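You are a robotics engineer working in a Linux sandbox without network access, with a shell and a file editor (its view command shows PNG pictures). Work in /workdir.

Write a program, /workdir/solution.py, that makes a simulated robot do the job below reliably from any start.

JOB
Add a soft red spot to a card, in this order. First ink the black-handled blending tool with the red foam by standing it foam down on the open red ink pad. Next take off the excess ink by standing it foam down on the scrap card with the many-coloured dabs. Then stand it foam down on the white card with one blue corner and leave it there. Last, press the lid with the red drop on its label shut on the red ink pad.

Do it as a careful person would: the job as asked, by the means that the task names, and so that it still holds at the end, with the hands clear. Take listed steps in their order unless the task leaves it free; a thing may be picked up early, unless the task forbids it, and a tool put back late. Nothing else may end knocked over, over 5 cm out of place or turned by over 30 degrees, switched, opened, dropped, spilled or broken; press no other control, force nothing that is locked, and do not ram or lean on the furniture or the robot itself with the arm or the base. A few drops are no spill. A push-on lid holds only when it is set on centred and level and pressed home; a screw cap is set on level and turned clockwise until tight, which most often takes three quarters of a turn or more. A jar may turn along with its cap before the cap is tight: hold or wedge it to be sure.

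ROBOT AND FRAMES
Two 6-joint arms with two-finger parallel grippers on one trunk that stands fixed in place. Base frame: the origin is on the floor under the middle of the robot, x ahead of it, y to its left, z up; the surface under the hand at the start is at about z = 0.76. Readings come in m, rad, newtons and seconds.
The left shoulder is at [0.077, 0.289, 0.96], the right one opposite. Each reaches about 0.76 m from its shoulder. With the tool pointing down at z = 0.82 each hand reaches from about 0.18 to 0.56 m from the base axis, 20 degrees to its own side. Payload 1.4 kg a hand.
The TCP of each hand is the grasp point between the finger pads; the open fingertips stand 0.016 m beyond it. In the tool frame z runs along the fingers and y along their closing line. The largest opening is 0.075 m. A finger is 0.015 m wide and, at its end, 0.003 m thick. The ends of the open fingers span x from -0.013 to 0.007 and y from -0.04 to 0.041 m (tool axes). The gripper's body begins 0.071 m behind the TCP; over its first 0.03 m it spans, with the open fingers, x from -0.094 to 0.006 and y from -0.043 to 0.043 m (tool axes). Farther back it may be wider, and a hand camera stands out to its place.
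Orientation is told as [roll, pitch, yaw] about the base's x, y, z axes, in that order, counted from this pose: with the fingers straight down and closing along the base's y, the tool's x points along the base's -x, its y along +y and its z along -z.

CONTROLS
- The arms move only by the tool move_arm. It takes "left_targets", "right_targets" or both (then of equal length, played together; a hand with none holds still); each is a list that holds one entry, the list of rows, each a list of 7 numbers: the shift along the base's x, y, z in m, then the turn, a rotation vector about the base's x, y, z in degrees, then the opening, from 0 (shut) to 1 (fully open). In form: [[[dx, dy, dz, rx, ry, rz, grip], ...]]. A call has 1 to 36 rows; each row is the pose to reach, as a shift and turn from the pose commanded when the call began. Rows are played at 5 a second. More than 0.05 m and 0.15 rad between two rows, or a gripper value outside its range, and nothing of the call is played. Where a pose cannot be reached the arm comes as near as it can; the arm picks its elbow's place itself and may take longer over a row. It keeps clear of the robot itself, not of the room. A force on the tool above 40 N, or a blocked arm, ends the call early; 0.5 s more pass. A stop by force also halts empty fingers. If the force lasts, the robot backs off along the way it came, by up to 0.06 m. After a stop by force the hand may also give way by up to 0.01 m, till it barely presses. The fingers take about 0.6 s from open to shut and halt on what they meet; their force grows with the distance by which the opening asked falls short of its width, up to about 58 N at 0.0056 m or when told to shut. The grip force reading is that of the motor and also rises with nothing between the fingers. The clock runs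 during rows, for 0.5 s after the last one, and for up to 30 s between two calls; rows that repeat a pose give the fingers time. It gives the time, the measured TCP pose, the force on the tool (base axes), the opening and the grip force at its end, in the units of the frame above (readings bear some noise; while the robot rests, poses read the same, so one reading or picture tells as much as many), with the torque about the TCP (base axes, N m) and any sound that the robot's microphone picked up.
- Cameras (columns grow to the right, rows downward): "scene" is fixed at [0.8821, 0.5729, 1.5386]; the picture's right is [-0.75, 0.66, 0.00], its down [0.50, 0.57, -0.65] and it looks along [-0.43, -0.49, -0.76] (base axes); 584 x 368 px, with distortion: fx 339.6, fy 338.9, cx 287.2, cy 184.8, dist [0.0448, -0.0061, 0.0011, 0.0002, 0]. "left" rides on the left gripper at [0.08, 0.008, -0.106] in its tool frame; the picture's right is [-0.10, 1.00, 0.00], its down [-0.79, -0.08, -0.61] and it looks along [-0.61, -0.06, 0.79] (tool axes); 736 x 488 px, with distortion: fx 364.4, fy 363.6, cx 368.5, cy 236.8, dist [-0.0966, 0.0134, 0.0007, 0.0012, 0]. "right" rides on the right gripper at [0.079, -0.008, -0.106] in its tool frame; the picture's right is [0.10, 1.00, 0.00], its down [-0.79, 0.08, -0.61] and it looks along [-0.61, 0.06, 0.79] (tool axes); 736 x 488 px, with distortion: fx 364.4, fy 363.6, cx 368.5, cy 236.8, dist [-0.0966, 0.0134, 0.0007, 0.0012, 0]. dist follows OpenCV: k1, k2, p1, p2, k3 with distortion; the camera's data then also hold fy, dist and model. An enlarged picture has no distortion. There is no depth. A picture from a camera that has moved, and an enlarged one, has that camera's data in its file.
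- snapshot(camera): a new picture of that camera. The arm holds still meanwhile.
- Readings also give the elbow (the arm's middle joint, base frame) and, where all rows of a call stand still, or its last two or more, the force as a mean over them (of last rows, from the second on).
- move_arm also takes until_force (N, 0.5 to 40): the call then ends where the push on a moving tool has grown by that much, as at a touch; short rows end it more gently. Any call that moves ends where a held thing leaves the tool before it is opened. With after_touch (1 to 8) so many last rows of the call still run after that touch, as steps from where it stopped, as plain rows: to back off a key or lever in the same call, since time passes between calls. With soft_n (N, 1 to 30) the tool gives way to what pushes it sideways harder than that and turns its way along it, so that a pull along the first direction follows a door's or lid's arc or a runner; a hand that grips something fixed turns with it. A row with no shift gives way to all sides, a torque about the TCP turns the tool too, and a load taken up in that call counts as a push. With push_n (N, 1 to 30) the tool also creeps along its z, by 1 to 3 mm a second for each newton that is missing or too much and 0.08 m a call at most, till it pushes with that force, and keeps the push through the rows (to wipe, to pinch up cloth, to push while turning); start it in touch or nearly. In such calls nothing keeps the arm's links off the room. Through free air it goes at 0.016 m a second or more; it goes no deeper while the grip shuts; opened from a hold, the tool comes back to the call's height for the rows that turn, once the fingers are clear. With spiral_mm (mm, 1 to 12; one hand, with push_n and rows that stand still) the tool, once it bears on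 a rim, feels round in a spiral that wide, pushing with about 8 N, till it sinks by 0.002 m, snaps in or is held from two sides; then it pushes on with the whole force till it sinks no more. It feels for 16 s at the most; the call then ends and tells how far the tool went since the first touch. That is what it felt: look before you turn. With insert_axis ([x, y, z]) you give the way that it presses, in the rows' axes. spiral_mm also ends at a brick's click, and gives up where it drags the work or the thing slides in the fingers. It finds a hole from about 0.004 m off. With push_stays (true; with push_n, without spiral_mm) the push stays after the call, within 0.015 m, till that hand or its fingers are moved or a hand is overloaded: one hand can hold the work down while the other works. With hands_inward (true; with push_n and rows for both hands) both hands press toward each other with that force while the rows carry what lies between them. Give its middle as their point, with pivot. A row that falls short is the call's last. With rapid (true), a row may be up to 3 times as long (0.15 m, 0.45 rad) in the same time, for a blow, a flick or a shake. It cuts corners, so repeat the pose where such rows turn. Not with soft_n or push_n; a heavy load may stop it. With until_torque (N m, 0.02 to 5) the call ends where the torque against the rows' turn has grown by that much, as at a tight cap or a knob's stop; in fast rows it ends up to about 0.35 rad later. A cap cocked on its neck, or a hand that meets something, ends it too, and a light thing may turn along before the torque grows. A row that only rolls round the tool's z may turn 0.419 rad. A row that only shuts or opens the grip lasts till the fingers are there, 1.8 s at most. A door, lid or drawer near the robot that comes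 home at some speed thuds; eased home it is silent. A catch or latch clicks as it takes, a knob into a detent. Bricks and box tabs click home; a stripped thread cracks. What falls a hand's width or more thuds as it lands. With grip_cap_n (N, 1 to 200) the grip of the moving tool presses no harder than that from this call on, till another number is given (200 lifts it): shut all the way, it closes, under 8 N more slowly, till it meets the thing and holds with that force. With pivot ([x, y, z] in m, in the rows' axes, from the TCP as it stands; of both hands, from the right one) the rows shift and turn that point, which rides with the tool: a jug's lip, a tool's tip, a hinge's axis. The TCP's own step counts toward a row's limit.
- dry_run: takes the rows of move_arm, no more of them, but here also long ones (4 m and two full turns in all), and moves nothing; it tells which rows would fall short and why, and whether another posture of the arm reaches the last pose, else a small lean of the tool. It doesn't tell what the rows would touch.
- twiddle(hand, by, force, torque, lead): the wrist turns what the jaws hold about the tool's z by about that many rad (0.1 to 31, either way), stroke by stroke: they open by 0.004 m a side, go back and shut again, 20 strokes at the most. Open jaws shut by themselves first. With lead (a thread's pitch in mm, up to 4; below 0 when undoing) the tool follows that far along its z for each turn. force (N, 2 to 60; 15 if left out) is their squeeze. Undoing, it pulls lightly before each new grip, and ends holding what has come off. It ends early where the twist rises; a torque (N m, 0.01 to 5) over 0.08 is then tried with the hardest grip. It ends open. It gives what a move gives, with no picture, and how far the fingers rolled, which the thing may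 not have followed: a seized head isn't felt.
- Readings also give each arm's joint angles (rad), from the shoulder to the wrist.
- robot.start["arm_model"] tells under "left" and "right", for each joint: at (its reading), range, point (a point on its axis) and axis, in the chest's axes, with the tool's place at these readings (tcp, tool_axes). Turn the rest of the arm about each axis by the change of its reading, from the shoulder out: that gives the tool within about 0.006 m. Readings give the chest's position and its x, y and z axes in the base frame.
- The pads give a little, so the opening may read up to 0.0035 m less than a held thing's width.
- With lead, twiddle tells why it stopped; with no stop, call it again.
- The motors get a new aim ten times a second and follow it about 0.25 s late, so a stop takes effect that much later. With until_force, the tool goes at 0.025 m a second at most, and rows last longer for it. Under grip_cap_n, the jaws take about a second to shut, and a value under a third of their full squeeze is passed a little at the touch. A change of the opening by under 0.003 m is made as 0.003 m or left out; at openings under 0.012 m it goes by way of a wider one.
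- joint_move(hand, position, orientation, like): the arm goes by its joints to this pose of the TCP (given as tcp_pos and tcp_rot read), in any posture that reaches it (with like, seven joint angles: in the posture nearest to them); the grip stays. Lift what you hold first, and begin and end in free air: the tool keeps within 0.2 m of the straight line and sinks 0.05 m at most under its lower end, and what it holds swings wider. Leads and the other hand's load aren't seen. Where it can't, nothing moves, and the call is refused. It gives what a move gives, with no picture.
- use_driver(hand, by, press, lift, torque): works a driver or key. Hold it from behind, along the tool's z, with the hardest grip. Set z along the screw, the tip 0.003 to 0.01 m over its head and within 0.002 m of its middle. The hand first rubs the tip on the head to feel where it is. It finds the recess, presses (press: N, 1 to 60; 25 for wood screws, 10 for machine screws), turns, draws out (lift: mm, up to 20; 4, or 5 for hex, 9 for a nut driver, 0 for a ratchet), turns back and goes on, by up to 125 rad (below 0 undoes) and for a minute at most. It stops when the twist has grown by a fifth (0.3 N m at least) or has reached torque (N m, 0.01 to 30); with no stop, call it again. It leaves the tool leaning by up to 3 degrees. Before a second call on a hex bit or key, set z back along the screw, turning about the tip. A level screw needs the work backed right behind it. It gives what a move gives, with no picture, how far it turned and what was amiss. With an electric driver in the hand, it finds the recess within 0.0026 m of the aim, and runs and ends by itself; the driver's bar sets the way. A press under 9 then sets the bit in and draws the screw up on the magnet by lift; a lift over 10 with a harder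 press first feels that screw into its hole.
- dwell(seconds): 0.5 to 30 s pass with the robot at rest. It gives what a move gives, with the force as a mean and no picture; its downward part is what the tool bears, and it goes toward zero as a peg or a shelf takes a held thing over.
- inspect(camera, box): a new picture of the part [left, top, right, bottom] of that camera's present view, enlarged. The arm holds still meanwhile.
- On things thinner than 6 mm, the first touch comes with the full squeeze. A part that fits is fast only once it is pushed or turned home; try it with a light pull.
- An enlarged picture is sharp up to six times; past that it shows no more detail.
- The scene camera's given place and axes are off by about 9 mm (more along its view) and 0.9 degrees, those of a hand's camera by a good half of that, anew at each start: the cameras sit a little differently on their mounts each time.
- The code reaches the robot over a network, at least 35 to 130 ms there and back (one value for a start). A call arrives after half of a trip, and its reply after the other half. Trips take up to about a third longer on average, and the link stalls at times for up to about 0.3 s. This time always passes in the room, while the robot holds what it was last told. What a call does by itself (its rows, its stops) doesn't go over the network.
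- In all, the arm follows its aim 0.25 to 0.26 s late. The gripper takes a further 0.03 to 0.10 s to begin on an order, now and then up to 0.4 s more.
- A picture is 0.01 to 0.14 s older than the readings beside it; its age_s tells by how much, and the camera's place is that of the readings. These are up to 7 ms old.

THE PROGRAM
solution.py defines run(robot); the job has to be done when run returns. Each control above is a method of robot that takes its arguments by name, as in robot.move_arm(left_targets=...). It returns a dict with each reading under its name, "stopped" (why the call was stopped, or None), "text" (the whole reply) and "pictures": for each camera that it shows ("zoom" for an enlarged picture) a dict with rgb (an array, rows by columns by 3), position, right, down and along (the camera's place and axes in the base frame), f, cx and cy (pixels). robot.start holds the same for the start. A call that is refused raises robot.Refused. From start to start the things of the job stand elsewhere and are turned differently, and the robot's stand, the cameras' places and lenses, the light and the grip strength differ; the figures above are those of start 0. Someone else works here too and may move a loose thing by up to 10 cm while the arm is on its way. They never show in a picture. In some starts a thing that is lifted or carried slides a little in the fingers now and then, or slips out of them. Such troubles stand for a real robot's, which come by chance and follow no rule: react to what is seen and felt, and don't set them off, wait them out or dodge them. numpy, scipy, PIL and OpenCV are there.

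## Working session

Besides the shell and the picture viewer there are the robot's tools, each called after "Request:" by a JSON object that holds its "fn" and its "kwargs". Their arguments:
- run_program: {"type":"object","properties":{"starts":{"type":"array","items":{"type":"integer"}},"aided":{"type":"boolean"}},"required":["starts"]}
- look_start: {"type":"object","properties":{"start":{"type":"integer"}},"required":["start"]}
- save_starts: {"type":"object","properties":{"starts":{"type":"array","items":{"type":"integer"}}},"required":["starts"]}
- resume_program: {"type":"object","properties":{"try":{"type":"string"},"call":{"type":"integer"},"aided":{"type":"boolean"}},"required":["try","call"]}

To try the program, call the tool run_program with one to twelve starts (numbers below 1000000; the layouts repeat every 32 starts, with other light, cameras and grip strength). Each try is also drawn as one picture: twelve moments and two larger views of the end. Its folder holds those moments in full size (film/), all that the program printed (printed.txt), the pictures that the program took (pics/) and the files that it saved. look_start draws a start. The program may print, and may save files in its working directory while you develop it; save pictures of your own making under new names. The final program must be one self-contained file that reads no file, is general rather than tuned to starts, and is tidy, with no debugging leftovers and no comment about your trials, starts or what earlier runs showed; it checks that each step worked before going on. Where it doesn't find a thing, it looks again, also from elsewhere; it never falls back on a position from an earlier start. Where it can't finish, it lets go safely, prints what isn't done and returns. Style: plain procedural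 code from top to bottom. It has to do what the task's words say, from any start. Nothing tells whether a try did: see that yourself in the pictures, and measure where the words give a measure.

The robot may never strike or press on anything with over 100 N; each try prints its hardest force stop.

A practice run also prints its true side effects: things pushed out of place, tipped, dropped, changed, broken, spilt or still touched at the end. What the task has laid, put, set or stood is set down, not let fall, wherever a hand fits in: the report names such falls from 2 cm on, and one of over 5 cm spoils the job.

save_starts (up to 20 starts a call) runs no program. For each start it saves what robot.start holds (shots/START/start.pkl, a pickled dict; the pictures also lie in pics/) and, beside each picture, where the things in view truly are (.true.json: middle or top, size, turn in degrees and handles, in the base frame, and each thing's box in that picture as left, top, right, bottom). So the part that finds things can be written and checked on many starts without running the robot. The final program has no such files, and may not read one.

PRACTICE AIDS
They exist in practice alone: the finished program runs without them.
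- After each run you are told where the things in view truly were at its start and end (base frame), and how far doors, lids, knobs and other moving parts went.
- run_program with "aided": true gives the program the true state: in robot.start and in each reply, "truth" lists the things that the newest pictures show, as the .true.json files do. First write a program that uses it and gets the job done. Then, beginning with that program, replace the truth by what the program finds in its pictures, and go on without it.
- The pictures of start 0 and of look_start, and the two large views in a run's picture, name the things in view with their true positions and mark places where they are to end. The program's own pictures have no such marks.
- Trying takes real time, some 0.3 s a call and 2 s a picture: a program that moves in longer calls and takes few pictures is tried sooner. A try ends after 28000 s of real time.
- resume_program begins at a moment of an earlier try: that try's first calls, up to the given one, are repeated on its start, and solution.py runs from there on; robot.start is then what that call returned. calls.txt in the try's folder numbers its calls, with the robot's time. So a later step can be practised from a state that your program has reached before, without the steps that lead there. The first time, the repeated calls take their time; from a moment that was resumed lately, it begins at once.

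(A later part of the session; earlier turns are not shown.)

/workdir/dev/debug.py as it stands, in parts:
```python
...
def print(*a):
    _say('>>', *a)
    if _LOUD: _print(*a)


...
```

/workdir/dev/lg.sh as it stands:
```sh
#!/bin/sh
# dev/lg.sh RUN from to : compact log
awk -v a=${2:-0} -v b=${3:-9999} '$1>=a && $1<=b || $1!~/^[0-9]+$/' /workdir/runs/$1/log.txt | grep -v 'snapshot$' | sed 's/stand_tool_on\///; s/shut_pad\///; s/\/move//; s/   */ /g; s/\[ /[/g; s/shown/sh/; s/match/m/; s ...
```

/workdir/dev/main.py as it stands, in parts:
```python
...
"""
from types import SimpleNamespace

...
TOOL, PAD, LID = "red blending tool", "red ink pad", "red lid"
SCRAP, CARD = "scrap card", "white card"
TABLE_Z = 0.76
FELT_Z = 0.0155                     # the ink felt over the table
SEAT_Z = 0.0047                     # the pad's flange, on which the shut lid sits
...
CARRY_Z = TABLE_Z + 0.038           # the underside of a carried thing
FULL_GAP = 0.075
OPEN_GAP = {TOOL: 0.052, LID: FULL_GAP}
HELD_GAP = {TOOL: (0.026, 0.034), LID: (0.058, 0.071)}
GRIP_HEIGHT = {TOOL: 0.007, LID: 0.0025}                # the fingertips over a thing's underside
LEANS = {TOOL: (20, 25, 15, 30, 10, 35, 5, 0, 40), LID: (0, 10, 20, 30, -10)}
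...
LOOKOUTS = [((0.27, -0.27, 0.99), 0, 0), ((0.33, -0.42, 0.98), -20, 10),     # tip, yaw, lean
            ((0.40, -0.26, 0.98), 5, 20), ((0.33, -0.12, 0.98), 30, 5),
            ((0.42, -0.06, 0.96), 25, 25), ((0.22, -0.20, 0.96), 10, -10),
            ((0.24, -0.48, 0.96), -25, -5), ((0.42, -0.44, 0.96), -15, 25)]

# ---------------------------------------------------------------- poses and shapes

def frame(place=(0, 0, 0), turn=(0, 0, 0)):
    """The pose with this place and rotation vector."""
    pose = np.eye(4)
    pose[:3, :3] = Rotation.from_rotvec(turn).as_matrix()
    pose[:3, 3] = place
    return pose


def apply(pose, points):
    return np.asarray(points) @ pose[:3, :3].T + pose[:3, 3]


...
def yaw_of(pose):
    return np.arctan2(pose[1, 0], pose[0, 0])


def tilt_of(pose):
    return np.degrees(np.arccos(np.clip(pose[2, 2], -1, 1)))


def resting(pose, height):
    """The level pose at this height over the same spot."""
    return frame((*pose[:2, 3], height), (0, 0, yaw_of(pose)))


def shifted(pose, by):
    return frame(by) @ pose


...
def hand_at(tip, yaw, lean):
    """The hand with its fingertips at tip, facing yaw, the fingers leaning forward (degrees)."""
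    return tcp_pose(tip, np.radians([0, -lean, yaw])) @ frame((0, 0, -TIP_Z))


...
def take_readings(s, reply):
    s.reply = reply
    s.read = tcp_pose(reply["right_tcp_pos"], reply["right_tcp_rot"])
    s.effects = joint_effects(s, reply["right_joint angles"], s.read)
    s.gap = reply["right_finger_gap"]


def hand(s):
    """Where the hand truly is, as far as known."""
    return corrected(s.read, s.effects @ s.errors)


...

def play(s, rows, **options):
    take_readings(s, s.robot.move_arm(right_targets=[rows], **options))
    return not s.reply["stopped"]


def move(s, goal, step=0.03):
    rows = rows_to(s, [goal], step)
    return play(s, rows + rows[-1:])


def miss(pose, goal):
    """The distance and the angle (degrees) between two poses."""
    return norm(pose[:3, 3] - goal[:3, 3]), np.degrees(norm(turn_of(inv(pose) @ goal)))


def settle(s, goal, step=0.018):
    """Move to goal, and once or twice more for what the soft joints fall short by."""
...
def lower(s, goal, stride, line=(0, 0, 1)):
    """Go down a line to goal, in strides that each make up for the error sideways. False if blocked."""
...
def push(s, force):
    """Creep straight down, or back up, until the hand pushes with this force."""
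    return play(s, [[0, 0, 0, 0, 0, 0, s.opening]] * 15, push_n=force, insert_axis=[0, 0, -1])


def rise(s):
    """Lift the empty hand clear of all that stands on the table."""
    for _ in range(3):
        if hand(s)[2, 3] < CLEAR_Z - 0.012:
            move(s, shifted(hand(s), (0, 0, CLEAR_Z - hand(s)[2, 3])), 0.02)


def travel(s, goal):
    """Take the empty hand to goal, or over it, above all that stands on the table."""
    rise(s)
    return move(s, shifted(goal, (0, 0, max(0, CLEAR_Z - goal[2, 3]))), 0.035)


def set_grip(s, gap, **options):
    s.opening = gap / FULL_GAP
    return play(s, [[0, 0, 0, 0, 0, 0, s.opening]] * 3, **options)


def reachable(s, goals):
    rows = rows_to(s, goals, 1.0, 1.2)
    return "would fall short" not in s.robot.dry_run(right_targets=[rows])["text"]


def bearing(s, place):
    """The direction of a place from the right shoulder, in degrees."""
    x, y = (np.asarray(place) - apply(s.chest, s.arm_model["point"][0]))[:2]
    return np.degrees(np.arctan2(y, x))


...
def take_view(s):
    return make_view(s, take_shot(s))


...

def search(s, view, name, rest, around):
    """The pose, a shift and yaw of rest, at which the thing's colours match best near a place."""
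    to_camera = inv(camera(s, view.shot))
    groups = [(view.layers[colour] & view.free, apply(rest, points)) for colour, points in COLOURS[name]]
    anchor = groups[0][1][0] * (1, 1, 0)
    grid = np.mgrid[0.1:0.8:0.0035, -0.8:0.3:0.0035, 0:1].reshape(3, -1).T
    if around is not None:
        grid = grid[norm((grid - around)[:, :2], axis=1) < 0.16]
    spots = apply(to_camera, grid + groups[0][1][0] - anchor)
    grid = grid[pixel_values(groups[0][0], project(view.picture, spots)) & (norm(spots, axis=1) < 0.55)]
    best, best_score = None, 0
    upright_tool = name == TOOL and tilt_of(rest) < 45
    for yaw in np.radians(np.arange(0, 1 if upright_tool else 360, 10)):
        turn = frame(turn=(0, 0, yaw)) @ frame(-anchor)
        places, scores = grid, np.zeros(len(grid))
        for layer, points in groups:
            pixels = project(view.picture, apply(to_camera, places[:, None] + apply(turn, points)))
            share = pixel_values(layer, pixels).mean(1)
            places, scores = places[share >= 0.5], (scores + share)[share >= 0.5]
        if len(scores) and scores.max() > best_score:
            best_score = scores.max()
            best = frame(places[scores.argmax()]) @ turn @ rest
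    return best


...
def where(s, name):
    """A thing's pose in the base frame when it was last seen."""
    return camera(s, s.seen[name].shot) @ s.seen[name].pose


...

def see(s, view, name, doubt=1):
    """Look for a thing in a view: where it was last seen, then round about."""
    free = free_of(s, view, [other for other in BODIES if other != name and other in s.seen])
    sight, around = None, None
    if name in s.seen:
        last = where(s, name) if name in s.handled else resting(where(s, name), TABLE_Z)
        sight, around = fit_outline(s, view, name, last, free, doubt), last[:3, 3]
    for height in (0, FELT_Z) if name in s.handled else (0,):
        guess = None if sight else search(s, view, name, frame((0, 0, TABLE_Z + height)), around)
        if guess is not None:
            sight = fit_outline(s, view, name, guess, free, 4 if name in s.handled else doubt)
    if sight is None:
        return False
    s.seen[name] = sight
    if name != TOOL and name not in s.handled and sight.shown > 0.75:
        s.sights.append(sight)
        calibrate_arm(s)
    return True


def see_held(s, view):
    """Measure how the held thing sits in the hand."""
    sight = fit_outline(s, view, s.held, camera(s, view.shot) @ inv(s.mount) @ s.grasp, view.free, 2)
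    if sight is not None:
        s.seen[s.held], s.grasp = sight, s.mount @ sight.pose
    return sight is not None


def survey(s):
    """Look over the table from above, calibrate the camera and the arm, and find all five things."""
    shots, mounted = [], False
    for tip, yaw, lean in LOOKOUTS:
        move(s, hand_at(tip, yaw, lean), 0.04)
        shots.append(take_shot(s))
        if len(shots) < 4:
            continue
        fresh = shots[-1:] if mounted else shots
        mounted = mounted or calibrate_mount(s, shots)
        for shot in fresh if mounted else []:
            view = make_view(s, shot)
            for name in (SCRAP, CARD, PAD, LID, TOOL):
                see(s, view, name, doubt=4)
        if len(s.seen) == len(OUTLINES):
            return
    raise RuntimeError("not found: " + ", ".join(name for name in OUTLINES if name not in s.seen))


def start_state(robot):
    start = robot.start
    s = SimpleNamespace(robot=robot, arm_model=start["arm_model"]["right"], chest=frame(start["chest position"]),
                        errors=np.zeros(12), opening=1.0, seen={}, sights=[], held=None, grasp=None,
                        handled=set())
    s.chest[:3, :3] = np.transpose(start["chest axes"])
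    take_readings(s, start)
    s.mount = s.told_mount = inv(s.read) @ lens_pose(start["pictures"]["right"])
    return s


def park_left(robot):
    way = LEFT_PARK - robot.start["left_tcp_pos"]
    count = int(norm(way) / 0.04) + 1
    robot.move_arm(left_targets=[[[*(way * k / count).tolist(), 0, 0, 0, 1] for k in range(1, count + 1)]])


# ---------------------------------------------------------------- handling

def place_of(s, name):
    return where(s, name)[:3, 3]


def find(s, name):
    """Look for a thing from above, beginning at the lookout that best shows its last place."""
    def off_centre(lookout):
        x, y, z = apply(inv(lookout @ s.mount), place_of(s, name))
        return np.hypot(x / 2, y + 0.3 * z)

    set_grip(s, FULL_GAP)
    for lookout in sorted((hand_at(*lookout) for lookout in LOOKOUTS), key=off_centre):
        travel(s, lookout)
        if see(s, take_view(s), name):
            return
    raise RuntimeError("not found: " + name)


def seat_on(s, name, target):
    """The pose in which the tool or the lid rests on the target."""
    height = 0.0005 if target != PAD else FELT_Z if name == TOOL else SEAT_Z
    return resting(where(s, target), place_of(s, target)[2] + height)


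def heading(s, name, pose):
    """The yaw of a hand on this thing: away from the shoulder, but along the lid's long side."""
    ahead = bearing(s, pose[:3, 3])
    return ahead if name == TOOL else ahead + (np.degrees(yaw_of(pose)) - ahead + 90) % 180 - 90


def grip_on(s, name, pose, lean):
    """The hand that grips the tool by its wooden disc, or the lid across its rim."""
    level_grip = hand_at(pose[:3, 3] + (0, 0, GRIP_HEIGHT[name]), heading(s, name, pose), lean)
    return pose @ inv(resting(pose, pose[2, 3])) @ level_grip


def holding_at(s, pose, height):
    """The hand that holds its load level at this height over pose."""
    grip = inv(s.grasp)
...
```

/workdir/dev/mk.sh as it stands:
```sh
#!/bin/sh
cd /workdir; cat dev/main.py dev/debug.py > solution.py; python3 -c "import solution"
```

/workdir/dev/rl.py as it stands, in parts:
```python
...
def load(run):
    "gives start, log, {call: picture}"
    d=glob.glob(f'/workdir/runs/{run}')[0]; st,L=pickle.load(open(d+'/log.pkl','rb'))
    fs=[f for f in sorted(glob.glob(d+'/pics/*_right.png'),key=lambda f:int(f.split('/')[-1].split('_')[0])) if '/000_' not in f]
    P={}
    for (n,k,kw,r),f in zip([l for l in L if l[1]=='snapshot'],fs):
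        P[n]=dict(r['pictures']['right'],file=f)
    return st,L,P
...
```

```bash
cd /workdir; dev/lg.sh 011_start4 24 47 | grep -v '>>'; echo; dev/lg.sh 011_start4 132 151| grep -v '>>'; echo; dev/lg.sh 011_start2 26 45| grep -v '>>'
```

```text
 24 pick/lower t26 tip [419.6 -52.6 7. ] d [2.5 2.2 -8. ] F [-2. -2. 1.] gap 74.9 0N 
 25 pick/lower t27 tip [421.2 -51.1 3.4] d [-0.4 -0.5 -4.4] F [-2. -2. 1.] gap 74.9 0N 
 26 lid [419.9 -54.1 0.1] yaw -89.8 tilt 0.4 sh 0.98 m 0.97 | true [420. -60. 7.] y-90.0 t0
 27 pick/set_grip t29 tip [422.2 -49.9 3.1] d [0 0 0] F [3. 3. 2.] gap 68.0 18N {'grip_cap_n': 22} 
 28 lid [421.8 -53.3 0.3] yaw -89.9 tilt 0.2 sh 0.92 m 1.00 inhand [4.7 0.3 21.5] | true [422. -60. 7.] y-90.0 t0
 29 set_on/settle t30 tip [415. -54.7 27.1] d [-0.1 0.1 37.7] F [-3. -4. -2.] gap 68.0 18N 
 30 set_on/settle t32 tip [423.9 -48.2 40.4] d [6.6 5.8 13.4] F [1. 0. -1.] gap 68.0 18N 
 31 lid [423.7 -51.7 37.5] yaw -89.9 tilt 0.1 sh 0.92 m 1.00 inhand [4.7 0.3 21.5] | true [424. -58. 43.] y-90.0 t0
 32 set_on/glance_at t35 tip [394.7 -239.9 46.6] d [-28.5 -195.2 0.5] F [4. 2. -1.] gap 68.0 19N 
 33 lid [392.7 -243.3 43.9] yaw -115.3 tilt 0.3 sh 0.92 m 0.91 inhand [4.7 0.3 21.6] | true [392. -247. 52.] y-115.0 t0
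 33 pad [318.1 -209.6 0.4] yaw 64.6 tilt 0.7 sh 0.71 m 0.94 | true [317. -213. 8.] y64.0 t0
 34 set_on/lower_lid/settle t37 tip [308.3 -173.7 43.8] d [-87.8 69.1 -3.8] F [2. 2. -1.] gap 68.0 19N 
 35 set_on/lower_lid/lower t38 tip [309.4 -175.9 42. ] d [2.1 -3.4 -5. ] F [-3. -1. -0.] gap 68.0 18N 
 36 set_on/lower_lid/lower t39 tip [311.9 -178.5 38.2] d [1.7 -3.7 -5. ] F [-2. -2. 1.] gap 68.0 18N 
 37 set_on/lower_lid/lower t40 tip [315.8 -183. 34.8] d [1.1 -6.4 -5. ] F [-0. 2. 2.] gap 68.0 18N 
 38 set_on/lower_lid/lower t41 tip [315.1 -190.5 29.5] d [-1.2 -6.2 -5. ] F [-1. 1. 1.] gap 68.0 19N 
 39 set_on/lower_lid/lower t42 tip [316.8 -196.1 23.5] d [1.8 -5.9 -5. ] F [0. 1. 1.] gap 68.0 18N 
 40 set_on/lower_lid/lower t43 tip [320.7 -204.6 20.2] d [3.2 -8.3 -5. ] F [-0. 1. 2.] gap 68.0 19N 
 41 set_on/lower_lid/lower t44 tip [320.9 -207.2 16.1] d [0.8 -4.1 -5. ] F [0. 1. 4.] gap 68.0 18N 
 42 set_on/lower_lid t45 tip [322.5 -212.2 11.3] d [3.4 -8.3 -6.3] F [-4. 1. 5.] gap 68.0 18N 
 43 set_on/push t49 tip [322.6 -212.3 11.4] d [0 0 0] F [-2. 1. 4.] gap 68.0 19N {'push_n': 2, 'insert_axis': [0, 0, -1]} 
 44 lid [320.7 -215.4 9.1] yaw -115.3 tilt 0.8 sh 0.92 m 0.92 inhand [4.6 0.3 21.1] | true [320. -220. 18.] y-115.0 t1
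 45 let_go/set_grip t51 tip [322.4 -211.9 11.8] d [0 0 0] F [-1. 0. -0.] gap 74.9 0N 
 46 let_go/rise t53 tip [316.9 -217.7 104.2] d [0. 0. 104.2] F [0. -0. -2.] gap 74.9 0N 
 47 lid [319.9 -215.9 10.5] yaw -115.8 tilt 4.1 sh 1.00 m 0.83 | true [320. -220. 17.] y-116.0 t7

132 lid [317.3 -228.3 7.1] yaw -116.0 tilt 3.7 sh 0.91 m 0.79 inhand [-0.6 0.2 20.8] | true [317. -235. 16.] y-116.0 t3
133 set_on/settle t135 tip [316.2 -229.8 34.6] d [-1.2 0.5 31. ] F [-0. 0. -1.] gap 68.0 19N 
134 lid [316.5 -228.3 32.6] yaw -116.1 tilt 0.8 sh 0.91 m 0.83 inhand [-0.6 0.2 20.8] | true [316. -234. 41.] y-116.0 t1
135 set_on/glance_at t137 tip [388.8 -263. 43.9] d [75.7 -34.4 5.4] F [-5. -1. 1.] gap 68.0 18N 
136 lid [389.3 -261.6 41.8] yaw -115.7 tilt 0.7 sh 0.91 m 0.91 inhand [-0.6 0.2 20.8] | true [388. -265. 50.] y-115.0 t1
136 pad [317.3 -231.9 -0.6] yaw 64.2 tilt 0.6 sh 0.69 m 0.93 | true [316. -235. 8.] y64.0 t0
137 set_on/lower_lid/settle t139 tip [307.9 -201.1 38.2] d [-85. 65.4 -2.3] F [4. 1. -1.] gap 68.0 19N 
138 set_on/lower_lid/lower t140 tip [307.6 -208.5 33.5] d [1.1 -9.1 -5. ] F [2. 3. -1.] gap 68.0 19N 
139 set_on/lower_lid/lower t142 tip [311.4 -216.7 30.2] d [3.8 -8. -5. ] F [2. 1. -1.] gap 68.0 18N 
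140 set_on/lower_lid/lower t143 tip [316.9 -219.8 28.5] d [1.6 -4. -5. ] F [0. 0. 1.] gap 68.0 18N 
141 set_on/lower_lid/lower t144 tip [312.2 -223.4 22.9] d [-2.8 -3. -5. ] F [-1. 0. 1.] gap 68.0 18N 
142 set_on/lower_lid/lower t145 tip [315.6 -231.3 18.2] d [4.3 -7.1 -5. ] F [-1. -1. 1.] gap 68.0 19N 
143 set_on/lower_lid/lower t146 tip [320.2 -235. 15.5] d [2.9 -5.1 -4.6] F [0. 2. 4.] gap 68.0 19N 
144 set_on/lower_lid/lower t146 tip [320.2 -235.5 14.2] d [-1.6 -1.3 -2. ] F [1. 2. 4.] gap 68.0 18N 
145 set_on/lower_lid t148 tip [320.2 -238.9 9.7] d [1.2 -6.9 -6. ] F [-2. 1. 6.] gap 68.0 19N 
146 set_on/push t152 tip [320.2 -239.1 9.8] d [0 0 0] F [-2. 1. 5.] gap 68.0 18N {'push_n': 2, 'insert_axis': [0, 0, -1]} 
147 lid [320.5 -237.8 8.4] yaw -115.1 tilt 1.2 sh 0.91 m 0.80 inhand [-0.6 0.2 20.1] | true [319. -242. 17.] y-115.0 t1
148 let_go/set_grip t154 tip [320.1 -238.7 10.2] d [0 0 0] F [-0. 0. 1.] gap 74.9 0N 
149 let_go/rise t156 tip [312.8 -243.7 103.7] d [0. 0. 105.8] F [-2. -0. -2.] gap 74.9 0N 
150 let_go/rise t156 tip [313. -243.7 116.4] d [0. 0. 12.3] F [-0. 0. -2.] gap 74.9 0N 
151 lid [319.4 -238. 7.9] yaw -115.2 tilt 2.6 sh 1.00 m 0.78 | true [319. -242. 16.] y-115.0 t4

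 26 pick/lower t27 tip [422.2 -54.2 9.5] d [-2. -1.6 -8. ] F [-1. -0. 1.] gap 74.9 0N 
 27 pick/lower t28 tip [420.6 -54.7 2.2] d [-0.9 -0.1 -6.5] F [-0. -1. 2.] gap 74.9 0N 
 28 lid [421.3 -54.5 0.1] yaw -89.8 tilt 0.1 sh 1.00 m 0.94 | true [420. -60. 7.] y-90.0 t0
 29 pick/set_grip t30 tip [420.3 -54.9 2.1] d [0 0 0] F [-2. -2. 2.] gap 68.3 20N {'grip_cap_n': 22} 
 30 lid [420.9 -54.8 0.1] yaw -89.9 tilt 0.0 sh 0.91 m 0.98 inhand [-0. 0.2 21.1] | true [420. -60. 7.] y-90.0 t0
 31 set_on/settle t31 tip [416.5 -59.2 26. ] d [0. 0. 37.9] F [-0. -0. -1.] gap 68.3 19N 
 32 set_on/settle t32 tip [421.1 -54. 39.4] d [4.3 4. 14.1] F [2. 2. -3.] gap 68.3 19N 
 33 lid [421.4 -53.5 37.5] yaw -89.9 tilt 0.3 sh 0.91 m 0.98 inhand [-0.2 0.2 21.2] | true [421. -58. 43.] y-90.0 t0
 34 set_on/glance_at t34 tip [337.7 -159.8 46. ] d [-83.7 -107.6 0.6] F [3. 3. -0.] gap 67.9 18N 
 35 lid [338.4 -159.4 41. ] yaw -102.8 tilt 3.5 sh 0.91 m 0.95 inhand [-0.3 0.2 24.2] | true [336. -164. 49.] y-103.0 t4
 35 pad [421.7 -179. -1.1] yaw -103.4 tilt 1.0 sh 0.88 m 0.96 | true [419. -183. 8.] y76.0 t0
 36 set_on/lower_lid/settle t37 tip [451.2 -157.4 50.1] d [116.1 1.4 -2.1] F [-6. -3. 1.] gap 67.9 19N 
 37 set_on/lower_lid/lower t38 tip [452.3 -159.2 44.1] d [1.3 -2.7 -5. ] F [-7. -2. -0.] gap 67.9 18N 
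 38 set_on/lower_lid/lower t39 tip [441.3 -167.8 29.7] d [-7.6 -5.7 -5. ] F [5. 2. -2.] gap 67.9 18N 
 39 set_on/lower_lid/lower t41 tip [428.3 -177.5 28.2] d [-14.4 -8.2 -5. ] F [-1. 0. 2.] gap 30.0 0N stopped in row 3 (right hand): the held thing left the tool
 40 set_on/push t45 tip [424.2 -179. 29.7] d [0 0 0] F [-0. -1. 4.] gap 0.0 0N {'push_n': 2, 'insert_axis': [0, 0, -1]} 
 42 let_go/set_grip t47 tip [421.3 -182.8 33.4] d [0 0 0] F [-1. 0. 6.] gap 74.9 0N 
 43 let_go/rise t48 tip [427.2 -179.6 94.2] d [0. 0. 83.] F [0. -0. -2.] gap 74.9 0N 
 44 let_go/rise t50 tip [427.9 -178.6 116.7] d [0. 0. 22.1] F [-1. 0. -1.] gap 74.9 0N 
 45 no fit lid [337.5 -159.8 41.4]
 45 lid [486.3 -191.3 7.5] yaw -94.2 tilt 12.9 sh 0.92 m 0.85 | true [488. -193. 17.] y-94.0 t14
```

```bash
cd /workdir; cp dev/main.py dev/main_v2.py; python3 - <<'EOF'
import json,glob,numpy as np
d=[]
for n in range(32):
    f=glob.glob(f'shots/{n}/pics/*scene*.true.json')[0]
    t=json.load(open(f)); t=t if isinstance(t,list) else t.get('things',t)
    T={x['name']:np.array(x['centre'][:2]) for x in t if 'centre' in x}
    g=lambda a,b: round(1000*np.linalg.norm(T[a]-T[b])) if a in T and b in T else -1
    P,C,S,L,R,B='red ink pad','white card with a blue corner','scrap card with trial dabs','red ink pad lid','blending tool for red ink','blending tool for blue ink'
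    d.append((g(P,C),g(P,L),g(P,R),g(R,S),g(R,B),g(R,C),g(L,C)))
d=np.array(d,float); d[d<0]=np.nan
print('P-C P-L P-R R-S R-B R-C L-C'); print(np.nanmin(d,0),np.nanmax(d,0))
EOF
python3 - <<'EOF'
p='/workdir/dev/main.py'; t=open(p).read()

t=t.replace('''# ---------------------------------------------------------------- poses and shapes
''','''class Mishap(Exception):
    """A step didn't work."""


def check(condition, otherwise):
    if not condition:
        raise Mishap(otherwise)


# ---------------------------------------------------------------- poses and shapes
''')

t=t.replace('''    s.gap = reply["right_finger_gap"]
''','''    s.gap = reply["right_finger_gap"]
    s.snapped = s.snapped or "snap" in str(reply.get("heard"))
''')

old=t[t.index('def play(s, rows'):t.index('def move(s, goal')]
t=t.replace(old,'''def play(s, rows, **options):
    """Play rows on the right arm. False if they were stopped; a mishap if the load is lost."""
    take_readings(s, s.robot.move_arm(right_targets=[rows], **options))
    if s.held and (s.gap < HELD_GAP[s.held][0] or "left the tool" in str(s.reply["stopped"])):
        lost, s.held, s.opening = s.held, None, s.gap / FULL_GAP
        s.seen[lost] = SimpleNamespace(shot=SimpleNamespace(read=s.read, effects=s.effects),
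                                       pose=inv(s.mount) @ s.grasp)
        raise Mishap(f"the {lost} slipped out of the fingers")
    return not s.reply["stopped"]


''')

t=t.replace('''    raise RuntimeError("not found: " + ", ".join(''','''    raise Mishap("not found: " + ", ".join(''')
t=t.replace('''held=None, grasp=None,
                        handled=set())''','''held=None, grasp=None,
                        origin=None, handled=set(), snapped=False)''')

t=t[:t.index('# ---------------------------------------------------------------- handling')]+'''# ---------------------------------------------------------------- handling

def place_of(s, name):
    return where(s, name)[:3, 3]


def find(s, name):
    """Look for a thing from the lookouts: first near its last place, then anywhere."""
    def off_centre(lookout):
        x, y, z = apply(inv(lookout @ s.mount), place_of(s, name))
        return np.hypot(x / 2, y + 0.3 * z)

    rise(s)
    set_grip(s, FULL_GAP)
    for count, lookout in enumerate(sorted((hand_at(*lookout) for lookout in LOOKOUTS), key=off_centre)):
        travel(s, lookout)
        if see(s, take_view(s), name, reach=0.16 if count < 2 else 1):
            return
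    raise Mishap("not found: " + name)


def locate(s, *names):
    """Find things anew: from where the hand is, or else from the lookouts."""
    view = take_view(s)
    for name in [name for name in names if not see(s, view, name)]:
        find(s, name)


def seat_on(s, name, target):
    """The pose in which the tool or the lid rests on the target."""
    height = 0.0005 if target != PAD else FELT_Z if name == TOOL else SEAT_Z
    return resting(where(s, target), place_of(s, target)[2] + height)


def heading(s, name, pose):
    """The yaw of a hand on this thing: away from the shoulder, but along the lid's long side."""
    ahead = bearing(s, pose[:3, 3])
    return ahead if name == TOOL else ahead + (np.degrees(yaw_of(pose)) - ahead + 90) % 180 - 90


def grip_on(s, name, pose, lean):
    """The hand that grips the tool by its wooden disc, or the lid across its rim."""
    level_grip = hand_at(pose[:3, 3] + (0, 0, GRIP_HEIGHT[name]), heading(s, name, pose), lean)
    return pose @ inv(resting(pose, pose[2, 3])) @ level_grip


def holding_at(s, pose, height):
    """The hand that holds its load level at this height over pose."""
    grip = inv(s.grasp)
    yaw = np.radians(heading(s, s.held, pose)) - np.arctan2(-grip[0, 1], grip[1, 1])
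    if s.held == LID:
        yaw = yaw_of(pose) + np.pi * np.round((yaw - yaw_of(pose)) / np.pi)
    return frame((*pose[:2, 3], height), (0, 0, yaw)) @ grip


def choose_lean(s, name, target):
    """A lean of the hand with which the arm reaches both the thing and its seat on the target."""
    poses = (where(s, name), seat_on(s, name, target))
    for lean in LEANS[name]:
        if reachable(s, [shifted(grip_on(s, name, pose, lean), (0.008, 0, up))
                         for pose in poses for up in (0.04, 0)]):
            return lean
    raise Mishap(f"the arm can't take the {name} to the {target}")


def look_at_load(s):
    """Take a view, and make sure that it shows the load in the hand."""
    view = take_view(s)
    check(see_held(s, view), f"the {s.held} isn't held properly")
    return view


def hover(s, name, goal_for):
    """Go to goal_for(the thing's pose) and look, until the thing is seen where it was expected."""
    for _ in range(3):
        before = where(s, name)
        check(travel(s, goal_for(before)) and settle(s, goal_for(before)), "the hand is blocked")
        check(see(s, take_view(s), name), f"the {name} is gone")
        if miss(where(s, name), before)[0] < 0.015:
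            return
    raise Mishap(f"the {name} doesn't stay in place")


def pick(s, name, lean):
    """Go down to a thing, looking again on the way, and grip it."""
    set_grip(s, OPEN_GAP[name])
    hover(s, name, lambda pose: shifted(grip_on(s, name, pose, lean), (0, 0, 0.1)))
    for up, stride in ((0.03, 0.025), (0, 0.008)):
        before = where(s, name)
        check(lower(s, shifted(grip_on(s, name, before, lean), (0, 0, up)), stride), "the hand is blocked")
        check(see(s, take_view(s), name) and miss(where(s, name), before)[0] < 0.008, f"the {name} has moved")
    s.handled.add(name)
    set_grip(s, 0, grip_cap_n=22)
    check(HELD_GAP[name][0] < s.gap < HELD_GAP[name][1], f"the fingers missed the {name}")
    s.held, s.origin, s.grasp = name, where(s, name), inv(hand(s)) @ where(s, name)
    look_at_load(s)


def carry_over(s, pose):
    check(settle(s, holding_at(s, pose, CARRY_Z)), "the load is blocked")


def glance_at(s, target):
    """Carry the load to spots by the target until the target shows."""
    spots = [(0, 0), (0.08, 0)] if s.held == TOOL else []
    spots += [(0, 0.085), (0, -0.085), (0.09, 0.085), (0.09, -0.085), (-0.08, 0.085), (-0.08, -0.085)]
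    over = holding_at(s, seat_on(s, s.held, target), CARRY_Z)
    sideways = over[:3, 1] * (1, 1, 0)
    goals = [shifted(over, back * np.cross(sideways, (0, 0, -1)) + side * sideways) for back, side in spots]
    if s.held == LID:
        goals[:2] = sorted(goals[:2], key=lambda goal: miss(goal, hand(s))[0])
        goals = [goal for goal in goals if norm((goal[:3, 3] - place_of(s, TOOL))[:2]) > 0.11]
    for goal in goals:
        check(move(s, goal, 0.018), "the load is blocked")
        if see(s, look_at_load(s), target):
            return
    raise Mishap(f"the {target} is gone")


def set_down(s, seat):
    """Lower the load straight onto a seat, until it bears on it lightly."""
    lower(s, holding_at(s, seat, seat[2, 3] + 0.004), 0.01)
    push(s, 2)


def hook_lid(s, seat):
    """Bring the lid in aslant, one corner first: that corner catches the pad's and lines the two up."""
    level = holding_at(s, seat, seat[2, 3]) @ s.grasp
    x, y = -np.sign(apply(inv(level), place_of(s, TOOL))[:2])
    outward = level[:3, :3] @ (x, y, 0)
    tilted = level @ frame(turn=(-0.13 * y, 0.095 * x, 0))
    hooked, line = shifted(tilted, (0, 0, 0.006) - 0.003 * outward) @ inv(s.grasp), outward + (0, 0, 1)
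    check(settle(s, shifted(hooked, 0.03 * line)), "the load is blocked")
    lower(s, hooked, 0.005, line)
    move(s, shifted(level, (0, 0, -0.003) - 0.005 * outward) @ inv(s.grasp), 0.003)
    push(s, 2)


def let_go(s):
    """Open the fingers, if they are shut on something, and lift the hand clear."""
    s.held = None
    if s.opening == 0:
        set_grip(s, min(FULL_GAP, s.gap + 0.022))
    rise(s)


def put_back(s):
    """Set the load, if there is one, down where it was taken from, and let go."""
    with suppress(Mishap):
        if s.held:
            carry_over(s, where(s, s.held))
            carry_over(s, s.origin)
            set_down(s, s.origin)
            look_at_load(s)
    let_go(s)


def transfer(s, name, target):
    """Take the tool or the lid to the target, set it on and let go. False if that went amiss."""
    try:
        pick(s, name, choose_lean(s, name, target))
        carry_over(s, s.origin)
        glance_at(s, target)
        seat = seat_on(s, name, target)
        if name == LID:
            hook_lid(s, seat)
        else:
            carry_over(s, seat)
            look_at_load(s)
            set_down(s, seat)
        see_held(s, take_view(s))
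        check(miss(hand(s) @ s.grasp, seat)[0] < 0.02, f"the {name} doesn't get down onto the {target}")
    except Mishap as mishap:
        print(f"Trying again: {mishap}.")
        put_back(s)
        return False
    let_go(s)
    return True


def press_lid(s):
    """Press the middle of the lid with the fingertips, harder and harder until it snaps."""
    lid = where(s, LID)
    touch = hand_at(lid[:3, 3] + (0, 0, 0.014), heading(s, LID, lid), choose_lean(s, LID, PAD))
    set_grip(s, 0.02)
    if lower(s, shifted(touch, (0, 0, 0.03)), 0.03) and lower(s, shifted(touch, (0, 0, 0.004)), 0.01):
        for force in (15, 24, 32):
            if not push(s, force) or s.snapped:
                break
    push(s, 1)
    rise(s)
    set_grip(s, FULL_GAP)


# ---------------------------------------------------------------- the job

def tool_stands_on(s, target):
    foot = inv(seat_on(s, TOOL, target)) @ where(s, TOOL)
    room = (0.018, 0.008, 0.01) if target == PAD else (0.025, 0.025, 0.012)
    return tilt_of(foot) < 8 and all(np.abs(foot[:3, 3]) < room)


def lid_is_seated(s):
    lid = inv(seat_on(s, LID, PAD)) @ where(s, LID)
    return tilt_of(lid) < 2.4 and all(np.abs(lid[:3, 3]) < (0.03, 0.03, 0.004))


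def stand_tool_on(s, target):
    for _ in range(6):
        placed = transfer(s, TOOL, target)
        locate(s, TOOL, target)
        if placed and tool_stands_on(s, target):
            return
    raise Mishap("the tool doesn't stand on the " + target)


def shut_pad(s):
    find(s, PAD)
    for _ in range(6):
        transfer(s, LID, PAD)
        locate(s, LID)
        if lid_is_seated(s):
            press_lid(s)
            locate(s, LID)
        if s.snapped:
            return
    raise Mishap("the lid doesn't snap shut")


def run(robot):
    s = start_state(robot)
    to_do = ["ink the tool", "blot it on the scrap card", "stand it on the white card", "shut the ink pad"]
    try:
        park_left(robot)
        survey(s)
        for target in (PAD, SCRAP, CARD):
            stand_tool_on(s, target)
            to_do.pop(0)
        shut_pad(s)
        to_do = ["leave the tool standing on the white card"]
        find(s, TOOL)
        locate(s, CARD)
        if not tool_stands_on(s, CARD):
            stand_tool_on(s, CARD)
        print("Done: the tool is inked and blotted and stands on the white card; the pad is shut.")
    except (Mishap, robot.Refused) as why:
        put_back(s)
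        print(f"Not done: {'; '.join(to_do)} ({why}).")
'''
t=t.replace('from types import SimpleNamespace','from contextlib import suppress\nfrom types import SimpleNamespace')
t=t.replace('def search(s, view, name, rest, around):','def search(s, view, name, rest, around, reach):')
t=t.replace('''    if around is not None:
        grid = grid[norm((grid - around)[:, :2], axis=1) < 0.16]
''','''    if around is not None:
        grid = grid[norm((grid - around)[:, :2], axis=1) < reach]
''')
t=t.replace('def see(s, view, name, doubt=1):','def see(s, view, name, doubt=1, reach=0.16):')
t=t.replace('frame((0, 0, TABLE_Z + height)), around)','frame((0, 0, TABLE_Z + height)), around, reach)')
open(p,'w').write(t)
EOF
sh dev/mk.sh
```

```text
P-C P-L P-R R-S R-B R-C L-C
[125. 119.  79.  71. 109. 103. 235.] [277. 203. 248. 226. 283. 299. 235.]
```

Request:
{"fn": "run_program", "kwargs": {"starts": [2,4,5,6], "aided": true}}

```text
start 2: the program ran to its end; ended at 186 s after 162 calls; force stops 0; side effects: none; picture: runs/012_start2/film.png
truly, at the start (base frame, m): blending tool for red ink middle [0.353, -0.305, 0.802], turned -23.0 degrees; red ink pad middle [0.419, -0.183, 0.768], turned 76.0 degrees; scrap card with trial dabs middle [0.5, -0.46, 0.761], its own corners [[0.423, -0.416, 0.76], [0.438, -0.523, 0.76], [0.577, -0.504, 0.76], [0.562, -0.397, 0.76]], 100% lying open; white card with a blue corner middle [0.589, -0.224, 0.761], its own corners [[0.519, -0.169, 0.76], [0.519, -0.277, 0.76], [0.659, -0.278, 0.76], [0.659, -0.17, 0.76]], 100% lying open; red foam pad middle [0.353, -0.305, 0.763], turned -23.0 degrees; red ink pad lid middle [0.42, -0.06, 0.767], turned -90.0 degrees; blue ink pad middle [0.595, -0.092, 0.768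], turned -59.0 degrees; blending tool for blue ink middle [0.603, -0.306, 0.773], turned -84.0 degrees; blue foam pad middle [0.641, -0.301, 0.779], turned -84.0 degrees; blue ink pad lid middle [0.684, -0.049, 0.767], turned -64.0 degrees; cream card middle [0.57, 0.265, 0.761], its own corners [[0.502, 0.321, 0.76], [0.498, 0.213, 0.76], [0.638, 0.208, 0.76], [0.642, 0.316, 0.76]], 100% lying open
truly, at the end (base frame, m): blending tool for red ink middle [0.592, -0.223, 0.803], turned -16.0 degrees; red ink pad middle [0.422, -0.187, 0.768], turned 75.0 degrees; scrap card with trial dabs middle [0.501, -0.461, 0.761], its own corners [[0.424, -0.417, 0.76], [0.439, -0.524, 0.76], [0.577, -0.504, 0.76], [0.562, -0.397, 0.76]], 100% lying open; white card with a blue corner middle [0.588, -0.224, 0.76], its own corners [[0.519, -0.168, 0.76], [0.516, -0.276, 0.76], [0.656, -0.28, 0.76], [0.659, -0.172, 0.76]], 100% lying open; red ink pad lid middle [0.422, -0.187, 0.772], turned -104.0 degrees; red foam pad middle [0.591, -0.222, 0.764], turned -16.0 degrees; blending tool for blue ink middle [0.603, -0.306, 0.773], turned -84.0 degrees; blue foam pad middle [0.641, -0.301, 0.779], turned -84.0 degrees; blue ink pad middle [0.595, -0.092, 0.768], turned -59.0 degrees; stamping platform lid middle [0.578, 0.48, 0.773], turned to -0.5 degrees (shut 0.0, open 171.0); stamping platform middle [0.581, 0.48, 0.769], turned -90.0 degrees; cream card middle [0.57, 0.265, 0.761], its own corners [[0.502, 0.321, 0.76], [0.498, 0.213, 0.76], [0.638, 0.208, 0.76], [0.642, 0.316, 0.76]], 100% lying open; blue ink pad lid middle [0.684, -0.049, 0.767], turned -64.0 degrees
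truly, parts that move: stamping platform lid turns from 0 (shut) to 171 (open) degrees: -0.5 at the start, -0.5 to -0.5 on the way, -0.5 at the end; rubber roller turns from 0 (shut) to 360 (open) degrees: 1.8 at the start, 1.8 to 1.8 on the way, 1.8 at the end; heat tool switch turns from -12 (shut) to 12 (open) degrees: -12 at the start, -12 to -12 on the way, -12 at the end

start 4: the program ran to its end; ended at 182 s after 156 calls; force stops 0; side effects: none; picture: runs/012_start4/film.png
truly, at the start (base frame, m): blending tool for red ink middle [0.492, -0.389, 0.802], turned 33.0 degrees; red ink pad middle [0.317, -0.213, 0.768], turned 64.0 degrees; scrap card with trial dabs middle [0.5, -0.46, 0.761], its own corners [[0.423, -0.416, 0.76], [0.438, -0.523, 0.76], [0.577, -0.504, 0.76], [0.562, -0.397, 0.76]], 100% lying open; white card with a blue corner middle [0.589, -0.224, 0.761], its own corners [[0.519, -0.169, 0.76], [0.519, -0.277, 0.76], [0.659, -0.278, 0.76], [0.659, -0.17, 0.76]], 100% lying open; red ink pad lid middle [0.42, -0.06, 0.767], turned -90.0 degrees; red foam pad middle [0.492, -0.389, 0.763], turned 33.0 degrees; blending tool for blue ink middle [0.603, -0.306, 0.773], turned -84.0 degrees; blue ink pad middle [0.595, -0.092, 0.768], turned -59.0 degrees; cream card middle [0.57, 0.265, 0.761], its own corners [[0.502, 0.321, 0.76], [0.498, 0.213, 0.76], [0.638, 0.208, 0.76], [0.642, 0.316, 0.76]], 100% lying open; blue foam pad middle [0.641, -0.301, 0.779], turned -84.0 degrees; blue ink pad lid middle [0.684, -0.049, 0.767], turned -64.0 degrees; white gift tag blank middle [0.735, 0.13, 0.761], its own corners [[0.696, 0.161, 0.76], [0.69, 0.107, 0.76], [0.774, 0.099, 0.76], [0.78, 0.152, 0.76]], 100%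 lying open
truly, at the end (base frame, m): blending tool for red ink middle [0.591, -0.222, 0.803], turned 52.0 degrees; red ink pad middle [0.328, -0.209, 0.768], turned 65.0 degrees; scrap card with trial dabs middle [0.502, -0.461, 0.761], its own corners [[0.426, -0.417, 0.76], [0.44, -0.524, 0.76], [0.579, -0.505, 0.76], [0.564, -0.398, 0.76]], 100% lying open; white card with a blue corner middle [0.589, -0.222, 0.76], its own corners [[0.52, -0.167, 0.76], [0.519, -0.275, 0.76], [0.658, -0.277, 0.76], [0.66, -0.169, 0.76]], 100% lying open; red ink pad lid middle [0.328, -0.209, 0.772], turned -116.0 degrees; red foam pad middle [0.59, -0.222, 0.764], turned 52.0 degrees; blending tool for blue ink middle [0.603, -0.306, 0.773], turned -84.0 degrees; blue foam pad middle [0.641, -0.301, 0.779], turned -84.0 degrees; blue ink pad middle [0.595, -0.092, 0.768], turned -59.0 degrees; stamping platform lid middle [0.578, 0.48, 0.773], turned to -0.5 degrees (shut 0.0, open 171.0); stamping platform middle [0.581, 0.48, 0.769], turned -90.0 degrees; cream card middle [0.57, 0.265, 0.761], its own corners [[0.502, 0.321, 0.76], [0.498, 0.213, 0.76], [0.638, 0.208, 0.76], [0.642, 0.316, 0.76]], 100% lying open; blue ink pad lid middle [0.684, -0.049, 0.767], turned -64.0 degrees
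truly, parts that move: stamping platform lid turns from 0 (shut) to 171 (open) degrees: -0.5 at the start, -0.5 to -0.5 on the way, -0.5 at the end; rubber roller turns from 0 (shut) to 360 (open) degrees: 1.8 at the start, 1.8 to 1.8 on the way, 1.8 at the end; heat tool switch turns from -12 (shut) to 12 (open) degrees: -12 at the start, -12 to -12 on the way, -12 at the end

start 5: the program ran to its end; ended at 198 s after 169 calls; force stops 0; side effects: none; picture: runs/012_start5/film.png
truly, at the start (base frame, m): blending tool for red ink middle [0.439, -0.404, 0.803], turned 97.0 degrees; red ink pad middle [0.414, -0.183, 0.768], turned -59.0 degrees; scrap card with trial dabs middle [0.5, -0.46, 0.761], its own corners [[0.423, -0.416, 0.76], [0.438, -0.523, 0.76], [0.577, -0.504, 0.76], [0.562, -0.397, 0.76]], 100% lying open; white card with a blue corner middle [0.589, -0.224, 0.761], its own corners [[0.519, -0.169, 0.76], [0.519, -0.277, 0.76], [0.659, -0.278, 0.76], [0.659, -0.17, 0.76]], 100% lying open; red ink pad lid middle [0.42, -0.06, 0.767], turned -90.0 degrees; red foam pad middle [0.439, -0.404, 0.763], turned 97.0 degrees; ink roller middle [0.567, -0.67, 0.767], turned -90.0 degrees; blue ink pad middle [0.595, -0.092, 0.768], turned -59.0 degrees; cream card middle [0.57, 0.265, 0.761], its own corners [[0.502, 0.321, 0.76], [0.498, 0.213, 0.76], [0.638, 0.208, 0.76], [0.642, 0.316, 0.76]], 100% lying open; rubber roller middle [0.634, -0.67, 0.776], turned to 1.8 degrees (shut 0.0, open 360.0); blue ink pad lid middle [0.684, -0.049, 0.767], turned -64.0 degrees
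truly, at the end (base frame, m): blending tool for red ink middle [0.593, -0.223, 0.803], turned 120.0 degrees; red ink pad middle [0.429, -0.183, 0.768], turned -59.0 degrees; scrap card with trial dabs middle [0.499, -0.46, 0.761], its own corners [[0.423, -0.416, 0.76], [0.437, -0.523, 0.76], [0.575, -0.504, 0.76], [0.561, -0.397, 0.76]], 100% lying open; white card with a blue corner middle [0.591, -0.223, 0.76], its own corners [[0.521, -0.169, 0.76], [0.521, -0.277, 0.76], [0.66, -0.278, 0.76], [0.661, -0.17, 0.76]], 100% lying open; red ink pad lid middle [0.429, -0.183, 0.772], turned 122.0 degrees; red foam pad middle [0.593, -0.223, 0.764], turned 120.0 degrees; blending tool for blue ink middle [0.603, -0.306, 0.773], turned -84.0 degrees; blue foam pad middle [0.641, -0.301, 0.779], turned -84.0 degrees; blue ink pad middle [0.595, -0.092, 0.768], turned -59.0 degrees; stamping platform lid middle [0.578, 0.48, 0.773], turned to -0.5 degrees (shut 0.0, open 171.0); stamping platform middle [0.581, 0.48, 0.769], turned -90.0 degrees; cream card middle [0.57, 0.265, 0.761], its own corners [[0.502, 0.321, 0.76], [0.498, 0.213, 0.76], [0.638, 0.208, 0.76], [0.642, 0.316, 0.76]], 100% lying open; blue ink pad lid middle [0.684, -0.049, 0.767], turned -64.0 degrees
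truly, parts that move: rubber roller turns from 0 (shut) to 360 (open) degrees: 1.8 at the start, 1.8 to 1.8 on the way, 1.8 at the end; stamping platform lid turns from 0 (shut) to 171 (open) degrees: -0.5 at the start, -0.5 to -0.5 on the way, -0.5 at the end; heat tool switch turns from -12 (shut) to 12 (open) degrees: -12 at the start, -12 to -12 on the way, -12 at the end

start 6: the program ran to its end; ended at 65 s after 55 calls; force stops 0; side effects: none; picture: runs/012_start6/film.png
truly, at the start (base frame, m): blending tool for red ink middle [0.438, -0.363, 0.802], turned 10.0 degrees; red ink pad middle [0.386, -0.246, 0.768], turned -98.0 degrees; scrap card with trial dabs middle [0.5, -0.46, 0.761], its own corners [[0.423, -0.416, 0.76], [0.438, -0.523, 0.76], [0.577, -0.504, 0.76], [0.562, -0.397, 0.76]], 100% lying open; white card with a blue corner middle [0.589, -0.223, 0.761], its own corners [[0.52, -0.169, 0.76], [0.519, -0.277, 0.76], [0.659, -0.278, 0.76], [0.659, -0.17, 0.76]], 100% lying open; red ink pad lid middle [0.42, -0.06, 0.767], turned -90.0 degrees; red foam pad middle [0.438, -0.363, 0.763], turned 10.0 degrees; blue ink pad middle [0.595, -0.092, 0.768], turned -59.0 degrees; ink roller middle [0.567, -0.67, 0.767], turned -90.0 degrees; cream card middle [0.57, 0.265, 0.761], its own corners [[0.502, 0.321, 0.76], [0.498, 0.213, 0.76], [0.638, 0.209, 0.76], [0.642, 0.317, 0.76]], 100% lying open
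truly, at the end (base frame, m): blending tool for red ink middle [0.394, -0.245, 0.818], turned 29.0 degrees; red ink pad middle [0.39, -0.245, 0.768], turned -98.0 degrees; scrap card with trial dabs middle [0.5, -0.46, 0.761], its own corners [[0.423, -0.416, 0.76], [0.438, -0.523, 0.76], [0.577, -0.504, 0.76], [0.562, -0.397, 0.76]], 100% lying open; white card with a blue corner middle [0.589, -0.223, 0.761], its own corners [[0.52, -0.169, 0.76], [0.519, -0.277, 0.76], [0.659, -0.278, 0.76], [0.659, -0.17, 0.76]], 100% lying open; red ink pad lid middle [0.42, -0.06, 0.767], turned -90.0 degrees; red foam pad middle [0.394, -0.245, 0.779], turned 29.0 degrees; blue ink pad middle [0.595, -0.092, 0.768], turned -59.0 degrees; blue ink pad lid middle [0.684, -0.049, 0.767], turned -64.0 degrees; stamping platform lid middle [0.578, 0.48, 0.773], turned to -0.5 degrees (shut 0.0, open 171.0); blending tool for blue ink middle [0.603, -0.306, 0.773], turned -84.0 degrees; stamping platform middle [0.581, 0.48, 0.769], turned -90.0 degrees; blue foam pad middle [0.642, -0.301, 0.779], turned -84.0 degrees; cream card middle [0.57, 0.265, 0.761], its own corners [[0.502, 0.321, 0.76], [0.498, 0.213, 0.76], [0.638, 0.209, 0.76], [0.642, 0.317, 0.76]], 100% lying open; white gift tag blank middle [0.735, 0.13, 0.761], its own corners [[0.696, 0.161, 0.76], [0.69, 0.108, 0.76], [0.774, 0.099, 0.76], [0.78, 0.152, 0.76]], 100% lying open; yellow ink pad lid middle [0.804, -0.118, 0.772], turned -97.0 degrees; yellow ink pad middle [0.804, -0.118, 0.768], turned -97.0 degrees
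truly, parts that move: stamping platform lid turns from 0 (shut) to 171 (open) degrees: -0.5 at the start, -0.5 to -0.5 on the way, -0.5 at the end; rubber roller turns from 0 (shut) to 360 (open) degrees: 1.8 at the start, 1.8 to 1.8 on the way, 1.8 at the end
```

```bash
cd /workdir; cat > dev/sum.sh <<'EOF'
#!/bin/sh
# dev/sum.sh RUNNO : prints and stops of each start of a run
for d in /workdir/runs/$1_start*; do echo "== $(basename $d) calls $(tail -n1 $d/log.txt | awk '{print $1}') nofit $(grep -c 'no fit' $d/log.txt)"; grep -A14 'Traceback' $d/log.txt; grep '>>\|stopped\|heard' $d/log.txt | sed 's/   */ /g; s/; the commanded.*//; s/stand_tool_on\///; s/shut_pad\///; s/{.push_n.: \([0-9]*\).*}/push\1/' | cut -c1-200; done
EOF
chmod +x dev/sum.sh; dev/sum.sh 012
```

```text
== 012_start2 calls 162 nofit 8
153 press_lid/push t173 tip [ 424. -187.1 15.5] d [0 0 0] F [-4. 0. 25.] gap 20.3 0N push24 heard=snap
162 >> Done: the tool is inked and blotted and stands on the white card; the pad is shut.
== 012_start4 calls 156 nofit 6
147 press_lid/push t170 tip [ 327.3 -205.3 16.9] d [0 0 0] F [-3. 1. 26.] gap 20.1 0N push24 heard=snap
156 >> Done: the tool is inked and blotted and stands on the white card; the pad is shut.
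== 012_start5 calls 169 nofit 11
160 press_lid/push t186 tip [ 434.3 -184.8 16.2] d [0 0 0] F [-5. -4. 26.] gap 20.6 2N push24 heard=snap
169 >> Done: the tool is inked and blotted and stands on the white card; the pad is shut.
== 012_start6 calls 55 nofit 24
 55 >> Not done: ink the tool; blot it on the scrap card; stand it on the white card; shut the ink pad (not found: red ink pad).
```

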